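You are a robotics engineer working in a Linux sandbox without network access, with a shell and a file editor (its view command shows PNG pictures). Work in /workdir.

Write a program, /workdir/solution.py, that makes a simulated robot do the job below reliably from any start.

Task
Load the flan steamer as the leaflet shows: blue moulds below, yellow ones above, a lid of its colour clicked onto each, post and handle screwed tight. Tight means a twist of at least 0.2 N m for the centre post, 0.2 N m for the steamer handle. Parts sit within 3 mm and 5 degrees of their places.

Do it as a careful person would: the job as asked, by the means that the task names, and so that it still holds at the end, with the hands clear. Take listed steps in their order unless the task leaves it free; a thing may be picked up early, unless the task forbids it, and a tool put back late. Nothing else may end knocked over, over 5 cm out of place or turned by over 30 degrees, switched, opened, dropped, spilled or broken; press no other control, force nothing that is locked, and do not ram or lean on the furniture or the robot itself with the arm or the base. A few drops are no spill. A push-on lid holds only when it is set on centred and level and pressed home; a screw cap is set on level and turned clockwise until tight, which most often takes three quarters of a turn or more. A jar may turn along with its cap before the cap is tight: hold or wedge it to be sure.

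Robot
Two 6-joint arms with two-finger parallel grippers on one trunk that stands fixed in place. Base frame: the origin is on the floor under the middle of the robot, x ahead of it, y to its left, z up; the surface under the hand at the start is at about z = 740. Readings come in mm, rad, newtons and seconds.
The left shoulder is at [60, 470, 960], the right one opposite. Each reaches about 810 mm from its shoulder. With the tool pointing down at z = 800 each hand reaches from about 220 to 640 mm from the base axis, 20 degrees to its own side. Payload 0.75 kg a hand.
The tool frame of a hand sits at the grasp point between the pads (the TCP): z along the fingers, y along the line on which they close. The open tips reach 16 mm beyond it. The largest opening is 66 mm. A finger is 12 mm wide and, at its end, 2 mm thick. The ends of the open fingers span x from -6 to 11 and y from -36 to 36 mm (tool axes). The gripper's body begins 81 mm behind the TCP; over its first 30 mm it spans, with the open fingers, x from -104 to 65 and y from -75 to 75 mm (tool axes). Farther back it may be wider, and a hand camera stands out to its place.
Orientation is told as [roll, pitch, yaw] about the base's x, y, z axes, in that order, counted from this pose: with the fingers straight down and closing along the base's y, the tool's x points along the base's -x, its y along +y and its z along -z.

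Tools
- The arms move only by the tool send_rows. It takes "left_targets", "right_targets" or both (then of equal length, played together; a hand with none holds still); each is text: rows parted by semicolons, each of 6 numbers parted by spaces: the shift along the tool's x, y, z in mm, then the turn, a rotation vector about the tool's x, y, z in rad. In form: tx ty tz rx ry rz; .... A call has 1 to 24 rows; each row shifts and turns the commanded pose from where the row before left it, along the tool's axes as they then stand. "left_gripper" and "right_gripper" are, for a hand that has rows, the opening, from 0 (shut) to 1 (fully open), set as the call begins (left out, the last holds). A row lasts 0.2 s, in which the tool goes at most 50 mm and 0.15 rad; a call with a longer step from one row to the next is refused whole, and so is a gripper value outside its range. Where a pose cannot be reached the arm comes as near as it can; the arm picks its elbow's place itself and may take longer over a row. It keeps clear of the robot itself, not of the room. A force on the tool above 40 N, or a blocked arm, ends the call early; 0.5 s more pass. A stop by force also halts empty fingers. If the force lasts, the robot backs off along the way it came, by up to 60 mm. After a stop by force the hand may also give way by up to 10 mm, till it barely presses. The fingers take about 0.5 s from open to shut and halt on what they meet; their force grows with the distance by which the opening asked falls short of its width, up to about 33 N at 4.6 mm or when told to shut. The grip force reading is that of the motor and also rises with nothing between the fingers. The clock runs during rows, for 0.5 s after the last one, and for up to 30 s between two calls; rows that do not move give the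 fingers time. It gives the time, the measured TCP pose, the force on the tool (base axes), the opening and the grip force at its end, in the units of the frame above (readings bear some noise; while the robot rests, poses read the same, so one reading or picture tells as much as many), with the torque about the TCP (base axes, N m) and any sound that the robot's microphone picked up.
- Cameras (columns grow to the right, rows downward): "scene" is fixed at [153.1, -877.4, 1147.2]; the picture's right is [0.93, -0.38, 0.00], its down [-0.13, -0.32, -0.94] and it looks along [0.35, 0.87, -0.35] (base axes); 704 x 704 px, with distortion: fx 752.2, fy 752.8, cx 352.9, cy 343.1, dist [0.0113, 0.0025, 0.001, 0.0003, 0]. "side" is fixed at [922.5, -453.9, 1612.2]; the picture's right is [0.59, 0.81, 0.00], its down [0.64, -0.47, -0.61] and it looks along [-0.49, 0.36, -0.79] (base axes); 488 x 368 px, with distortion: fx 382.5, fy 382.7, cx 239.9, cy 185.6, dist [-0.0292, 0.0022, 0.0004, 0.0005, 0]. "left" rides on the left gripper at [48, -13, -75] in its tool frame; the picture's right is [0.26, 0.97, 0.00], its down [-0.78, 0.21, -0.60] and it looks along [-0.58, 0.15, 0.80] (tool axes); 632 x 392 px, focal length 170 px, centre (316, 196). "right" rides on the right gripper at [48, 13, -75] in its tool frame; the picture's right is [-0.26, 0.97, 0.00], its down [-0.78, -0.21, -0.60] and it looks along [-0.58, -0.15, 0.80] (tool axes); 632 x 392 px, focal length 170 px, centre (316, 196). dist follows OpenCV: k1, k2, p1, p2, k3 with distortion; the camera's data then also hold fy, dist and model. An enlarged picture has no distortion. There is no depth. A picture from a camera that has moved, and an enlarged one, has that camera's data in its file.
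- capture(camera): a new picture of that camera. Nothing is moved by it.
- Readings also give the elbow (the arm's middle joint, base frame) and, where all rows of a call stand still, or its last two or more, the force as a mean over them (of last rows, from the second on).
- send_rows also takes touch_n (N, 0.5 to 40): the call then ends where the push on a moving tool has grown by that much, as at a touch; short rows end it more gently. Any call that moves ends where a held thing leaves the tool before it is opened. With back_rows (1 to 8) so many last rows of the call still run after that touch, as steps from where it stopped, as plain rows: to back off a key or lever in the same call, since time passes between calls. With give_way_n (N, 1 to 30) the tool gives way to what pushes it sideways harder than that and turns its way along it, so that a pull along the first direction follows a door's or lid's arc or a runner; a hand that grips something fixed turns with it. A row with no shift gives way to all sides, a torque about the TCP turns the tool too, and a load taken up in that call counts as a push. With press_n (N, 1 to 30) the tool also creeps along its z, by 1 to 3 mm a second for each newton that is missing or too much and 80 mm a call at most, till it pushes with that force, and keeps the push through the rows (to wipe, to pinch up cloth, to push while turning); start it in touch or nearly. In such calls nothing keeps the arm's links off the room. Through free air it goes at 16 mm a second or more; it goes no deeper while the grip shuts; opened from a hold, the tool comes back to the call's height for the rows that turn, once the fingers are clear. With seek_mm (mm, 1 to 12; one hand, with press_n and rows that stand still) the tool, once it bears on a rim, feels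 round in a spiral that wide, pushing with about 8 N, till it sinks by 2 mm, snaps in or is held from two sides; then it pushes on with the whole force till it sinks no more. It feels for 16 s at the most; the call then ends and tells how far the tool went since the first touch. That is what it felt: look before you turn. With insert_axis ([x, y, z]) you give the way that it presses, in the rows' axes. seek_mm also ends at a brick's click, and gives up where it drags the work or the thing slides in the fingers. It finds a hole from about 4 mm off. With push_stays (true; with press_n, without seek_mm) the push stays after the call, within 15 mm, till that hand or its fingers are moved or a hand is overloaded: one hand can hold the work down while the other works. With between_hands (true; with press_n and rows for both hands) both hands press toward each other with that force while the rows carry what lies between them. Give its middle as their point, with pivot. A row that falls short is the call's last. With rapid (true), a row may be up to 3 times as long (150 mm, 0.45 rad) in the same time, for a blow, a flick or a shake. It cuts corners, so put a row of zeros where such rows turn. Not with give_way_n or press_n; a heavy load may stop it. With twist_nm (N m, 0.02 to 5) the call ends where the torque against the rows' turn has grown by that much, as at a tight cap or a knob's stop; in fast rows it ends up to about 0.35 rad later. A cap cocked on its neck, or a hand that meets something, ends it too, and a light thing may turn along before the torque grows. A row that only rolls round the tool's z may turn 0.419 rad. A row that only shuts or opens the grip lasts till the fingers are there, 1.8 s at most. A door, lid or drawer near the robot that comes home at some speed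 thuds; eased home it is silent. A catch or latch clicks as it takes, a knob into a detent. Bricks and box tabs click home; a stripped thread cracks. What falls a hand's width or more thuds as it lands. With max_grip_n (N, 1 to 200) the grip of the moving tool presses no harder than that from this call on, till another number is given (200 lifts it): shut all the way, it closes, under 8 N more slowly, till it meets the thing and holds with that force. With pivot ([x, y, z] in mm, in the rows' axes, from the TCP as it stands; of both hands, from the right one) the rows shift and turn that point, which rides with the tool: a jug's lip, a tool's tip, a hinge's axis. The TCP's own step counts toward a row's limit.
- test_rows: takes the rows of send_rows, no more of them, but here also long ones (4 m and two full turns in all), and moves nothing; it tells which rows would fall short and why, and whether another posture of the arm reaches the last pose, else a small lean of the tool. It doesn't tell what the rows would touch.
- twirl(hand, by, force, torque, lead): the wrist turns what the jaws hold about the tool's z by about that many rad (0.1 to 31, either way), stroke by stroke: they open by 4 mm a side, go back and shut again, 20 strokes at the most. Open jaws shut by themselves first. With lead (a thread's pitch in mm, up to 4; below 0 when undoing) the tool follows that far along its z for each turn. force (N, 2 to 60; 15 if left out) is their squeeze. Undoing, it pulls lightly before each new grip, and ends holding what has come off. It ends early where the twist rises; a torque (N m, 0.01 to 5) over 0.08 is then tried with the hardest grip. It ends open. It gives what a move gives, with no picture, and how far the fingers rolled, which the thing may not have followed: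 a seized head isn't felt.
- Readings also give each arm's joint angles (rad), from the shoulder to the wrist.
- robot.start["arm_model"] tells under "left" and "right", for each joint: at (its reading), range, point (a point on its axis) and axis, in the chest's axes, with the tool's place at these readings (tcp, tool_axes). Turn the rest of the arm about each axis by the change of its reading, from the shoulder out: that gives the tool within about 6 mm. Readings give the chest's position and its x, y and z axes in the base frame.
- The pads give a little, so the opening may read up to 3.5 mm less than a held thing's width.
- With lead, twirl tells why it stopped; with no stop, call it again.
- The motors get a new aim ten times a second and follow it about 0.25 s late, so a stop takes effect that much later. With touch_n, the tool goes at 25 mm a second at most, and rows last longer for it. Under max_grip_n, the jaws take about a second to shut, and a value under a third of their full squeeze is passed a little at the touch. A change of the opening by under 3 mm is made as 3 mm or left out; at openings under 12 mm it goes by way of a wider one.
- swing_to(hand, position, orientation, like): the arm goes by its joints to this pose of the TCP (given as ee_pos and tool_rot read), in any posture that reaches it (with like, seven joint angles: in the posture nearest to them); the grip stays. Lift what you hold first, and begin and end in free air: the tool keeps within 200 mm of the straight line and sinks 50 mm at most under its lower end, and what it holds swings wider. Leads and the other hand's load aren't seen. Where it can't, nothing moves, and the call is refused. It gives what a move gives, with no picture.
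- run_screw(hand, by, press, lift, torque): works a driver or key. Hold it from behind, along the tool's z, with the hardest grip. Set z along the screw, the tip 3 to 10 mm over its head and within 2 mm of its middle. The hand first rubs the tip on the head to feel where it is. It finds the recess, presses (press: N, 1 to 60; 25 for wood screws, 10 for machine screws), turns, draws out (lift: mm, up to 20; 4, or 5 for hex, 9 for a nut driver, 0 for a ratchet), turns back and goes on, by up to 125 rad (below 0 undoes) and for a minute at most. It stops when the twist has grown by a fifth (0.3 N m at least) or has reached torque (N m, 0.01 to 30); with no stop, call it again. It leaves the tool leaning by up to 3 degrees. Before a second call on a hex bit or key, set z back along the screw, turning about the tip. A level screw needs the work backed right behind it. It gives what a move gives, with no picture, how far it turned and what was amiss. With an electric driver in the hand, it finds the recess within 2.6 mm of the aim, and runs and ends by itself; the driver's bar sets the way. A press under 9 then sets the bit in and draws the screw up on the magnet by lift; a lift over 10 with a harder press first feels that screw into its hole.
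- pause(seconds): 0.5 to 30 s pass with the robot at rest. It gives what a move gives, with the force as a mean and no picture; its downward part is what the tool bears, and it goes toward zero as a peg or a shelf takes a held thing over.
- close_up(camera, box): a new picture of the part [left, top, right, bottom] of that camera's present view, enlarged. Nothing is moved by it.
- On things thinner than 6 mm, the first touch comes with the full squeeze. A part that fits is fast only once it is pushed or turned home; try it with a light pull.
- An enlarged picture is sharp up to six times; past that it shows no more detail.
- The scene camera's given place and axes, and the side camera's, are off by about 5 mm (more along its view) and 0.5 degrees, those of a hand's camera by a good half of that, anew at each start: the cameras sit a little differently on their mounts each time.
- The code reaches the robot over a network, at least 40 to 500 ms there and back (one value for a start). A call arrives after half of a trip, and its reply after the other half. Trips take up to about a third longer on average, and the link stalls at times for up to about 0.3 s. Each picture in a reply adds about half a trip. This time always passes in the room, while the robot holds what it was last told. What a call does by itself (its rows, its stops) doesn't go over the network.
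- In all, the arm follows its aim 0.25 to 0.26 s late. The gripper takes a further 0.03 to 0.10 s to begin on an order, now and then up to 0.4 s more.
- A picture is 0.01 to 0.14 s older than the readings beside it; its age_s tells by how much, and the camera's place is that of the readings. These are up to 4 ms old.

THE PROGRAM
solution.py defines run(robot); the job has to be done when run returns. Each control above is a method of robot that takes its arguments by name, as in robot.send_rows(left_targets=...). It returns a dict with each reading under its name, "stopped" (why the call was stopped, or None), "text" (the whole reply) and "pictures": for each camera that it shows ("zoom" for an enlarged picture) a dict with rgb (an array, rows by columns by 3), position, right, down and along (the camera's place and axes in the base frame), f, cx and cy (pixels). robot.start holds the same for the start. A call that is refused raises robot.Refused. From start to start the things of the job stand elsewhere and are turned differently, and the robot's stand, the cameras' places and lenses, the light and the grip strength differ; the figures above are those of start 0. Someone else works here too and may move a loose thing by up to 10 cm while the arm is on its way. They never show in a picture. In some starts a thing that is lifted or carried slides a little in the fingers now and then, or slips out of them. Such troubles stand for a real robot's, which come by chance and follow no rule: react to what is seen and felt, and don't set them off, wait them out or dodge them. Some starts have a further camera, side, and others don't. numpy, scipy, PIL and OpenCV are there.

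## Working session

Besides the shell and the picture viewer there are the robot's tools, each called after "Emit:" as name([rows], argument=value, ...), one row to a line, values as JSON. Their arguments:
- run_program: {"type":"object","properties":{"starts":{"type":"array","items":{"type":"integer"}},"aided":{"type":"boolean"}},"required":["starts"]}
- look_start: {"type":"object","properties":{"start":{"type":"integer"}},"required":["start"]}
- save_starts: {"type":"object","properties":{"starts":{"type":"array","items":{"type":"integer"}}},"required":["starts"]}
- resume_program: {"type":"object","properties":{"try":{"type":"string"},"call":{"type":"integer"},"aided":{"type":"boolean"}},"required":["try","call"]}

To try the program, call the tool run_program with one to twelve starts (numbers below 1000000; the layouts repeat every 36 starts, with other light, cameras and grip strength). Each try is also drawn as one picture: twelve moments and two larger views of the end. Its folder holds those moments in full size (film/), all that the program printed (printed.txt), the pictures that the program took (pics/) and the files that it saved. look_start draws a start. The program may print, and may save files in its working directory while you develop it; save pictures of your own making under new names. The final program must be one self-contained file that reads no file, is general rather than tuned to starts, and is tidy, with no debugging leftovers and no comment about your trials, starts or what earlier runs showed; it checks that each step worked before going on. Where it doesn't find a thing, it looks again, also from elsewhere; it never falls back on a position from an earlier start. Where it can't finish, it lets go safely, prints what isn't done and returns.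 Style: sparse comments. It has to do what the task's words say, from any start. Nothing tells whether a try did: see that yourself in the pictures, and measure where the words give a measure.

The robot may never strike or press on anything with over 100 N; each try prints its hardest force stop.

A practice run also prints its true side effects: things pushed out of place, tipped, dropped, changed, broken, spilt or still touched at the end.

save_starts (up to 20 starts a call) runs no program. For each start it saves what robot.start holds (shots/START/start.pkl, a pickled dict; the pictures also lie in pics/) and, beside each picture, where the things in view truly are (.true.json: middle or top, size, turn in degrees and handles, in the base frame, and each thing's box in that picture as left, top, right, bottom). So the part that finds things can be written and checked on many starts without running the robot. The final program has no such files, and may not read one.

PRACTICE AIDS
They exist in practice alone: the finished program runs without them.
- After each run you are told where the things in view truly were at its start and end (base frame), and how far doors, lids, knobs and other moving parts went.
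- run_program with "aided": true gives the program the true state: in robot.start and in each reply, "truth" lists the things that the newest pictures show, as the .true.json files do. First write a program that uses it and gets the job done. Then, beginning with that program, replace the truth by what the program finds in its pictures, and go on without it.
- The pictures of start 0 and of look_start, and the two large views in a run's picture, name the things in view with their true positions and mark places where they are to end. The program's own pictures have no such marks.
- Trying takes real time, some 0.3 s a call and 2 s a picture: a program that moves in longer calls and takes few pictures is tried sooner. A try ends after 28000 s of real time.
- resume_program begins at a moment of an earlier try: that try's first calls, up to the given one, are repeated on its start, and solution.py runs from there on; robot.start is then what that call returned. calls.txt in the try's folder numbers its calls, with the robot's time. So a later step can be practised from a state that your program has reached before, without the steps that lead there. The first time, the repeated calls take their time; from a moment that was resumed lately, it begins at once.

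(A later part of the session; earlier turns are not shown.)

View /tmp/m.png

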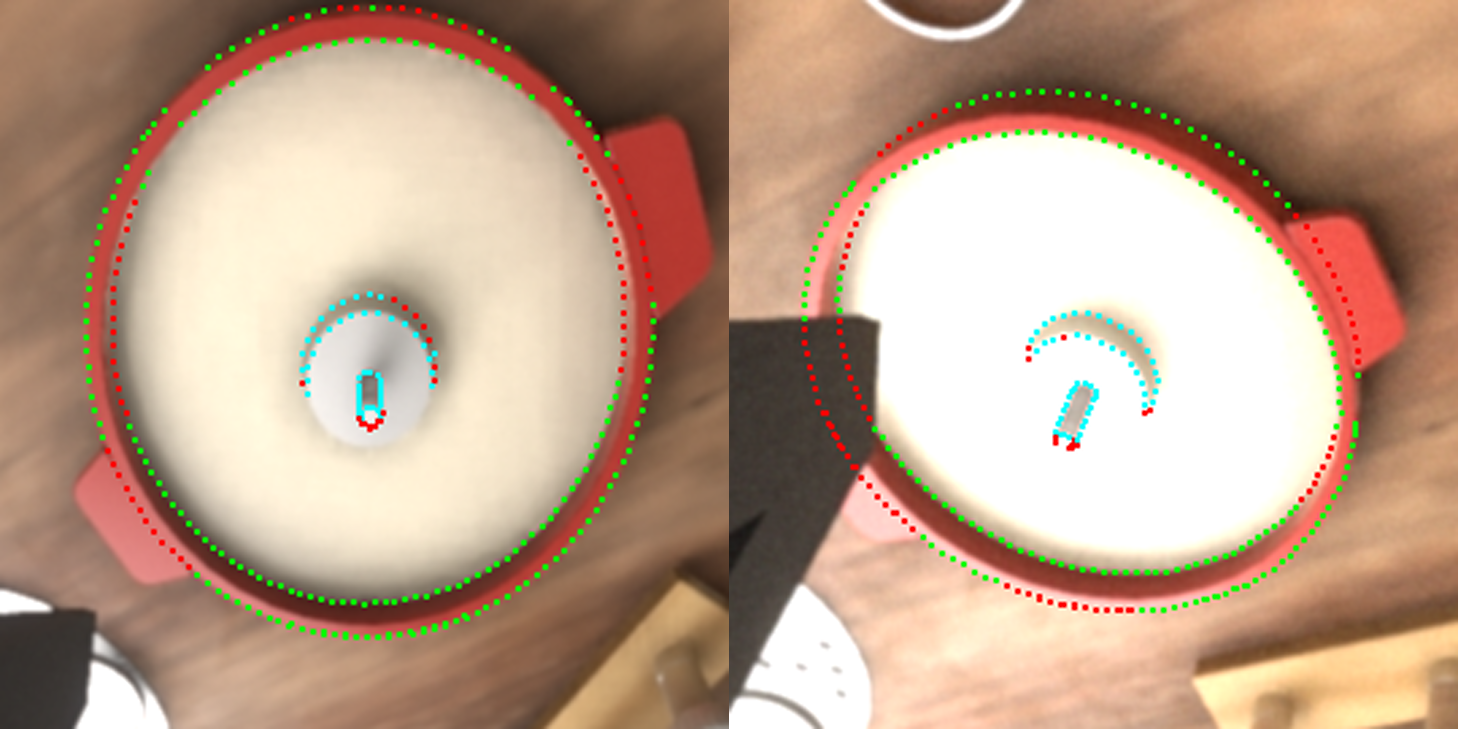

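View /tmp/m2.png

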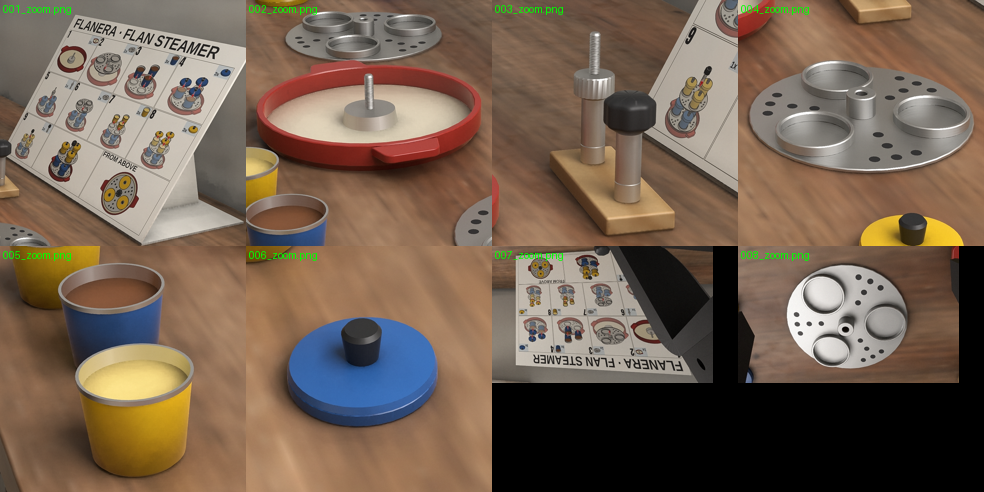

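```bash
cd /workdir/dev; python - <<'E'
import cv2,numpy as np
from PIL import Image
im=np.array(Image.open('../runs/002_start0/pics/001_zoom.png').convert('RGB')); print(im.shape)
s=im.shape[0]/246
src=np.float32([[71,17],[240,41],[142,243],[6,141]])*s
H=cv2.getPerspectiveTransform(src,np.float32([[0,0],[1100,0],[1100,860],[0,860]]))
Image.fromarray(cv2.warpPerspective(im,H,(1100,860),flags=cv2.INTER_CUBIC)).save('/tmp/m.png')
E
```

```text
(704, 704, 3)
```

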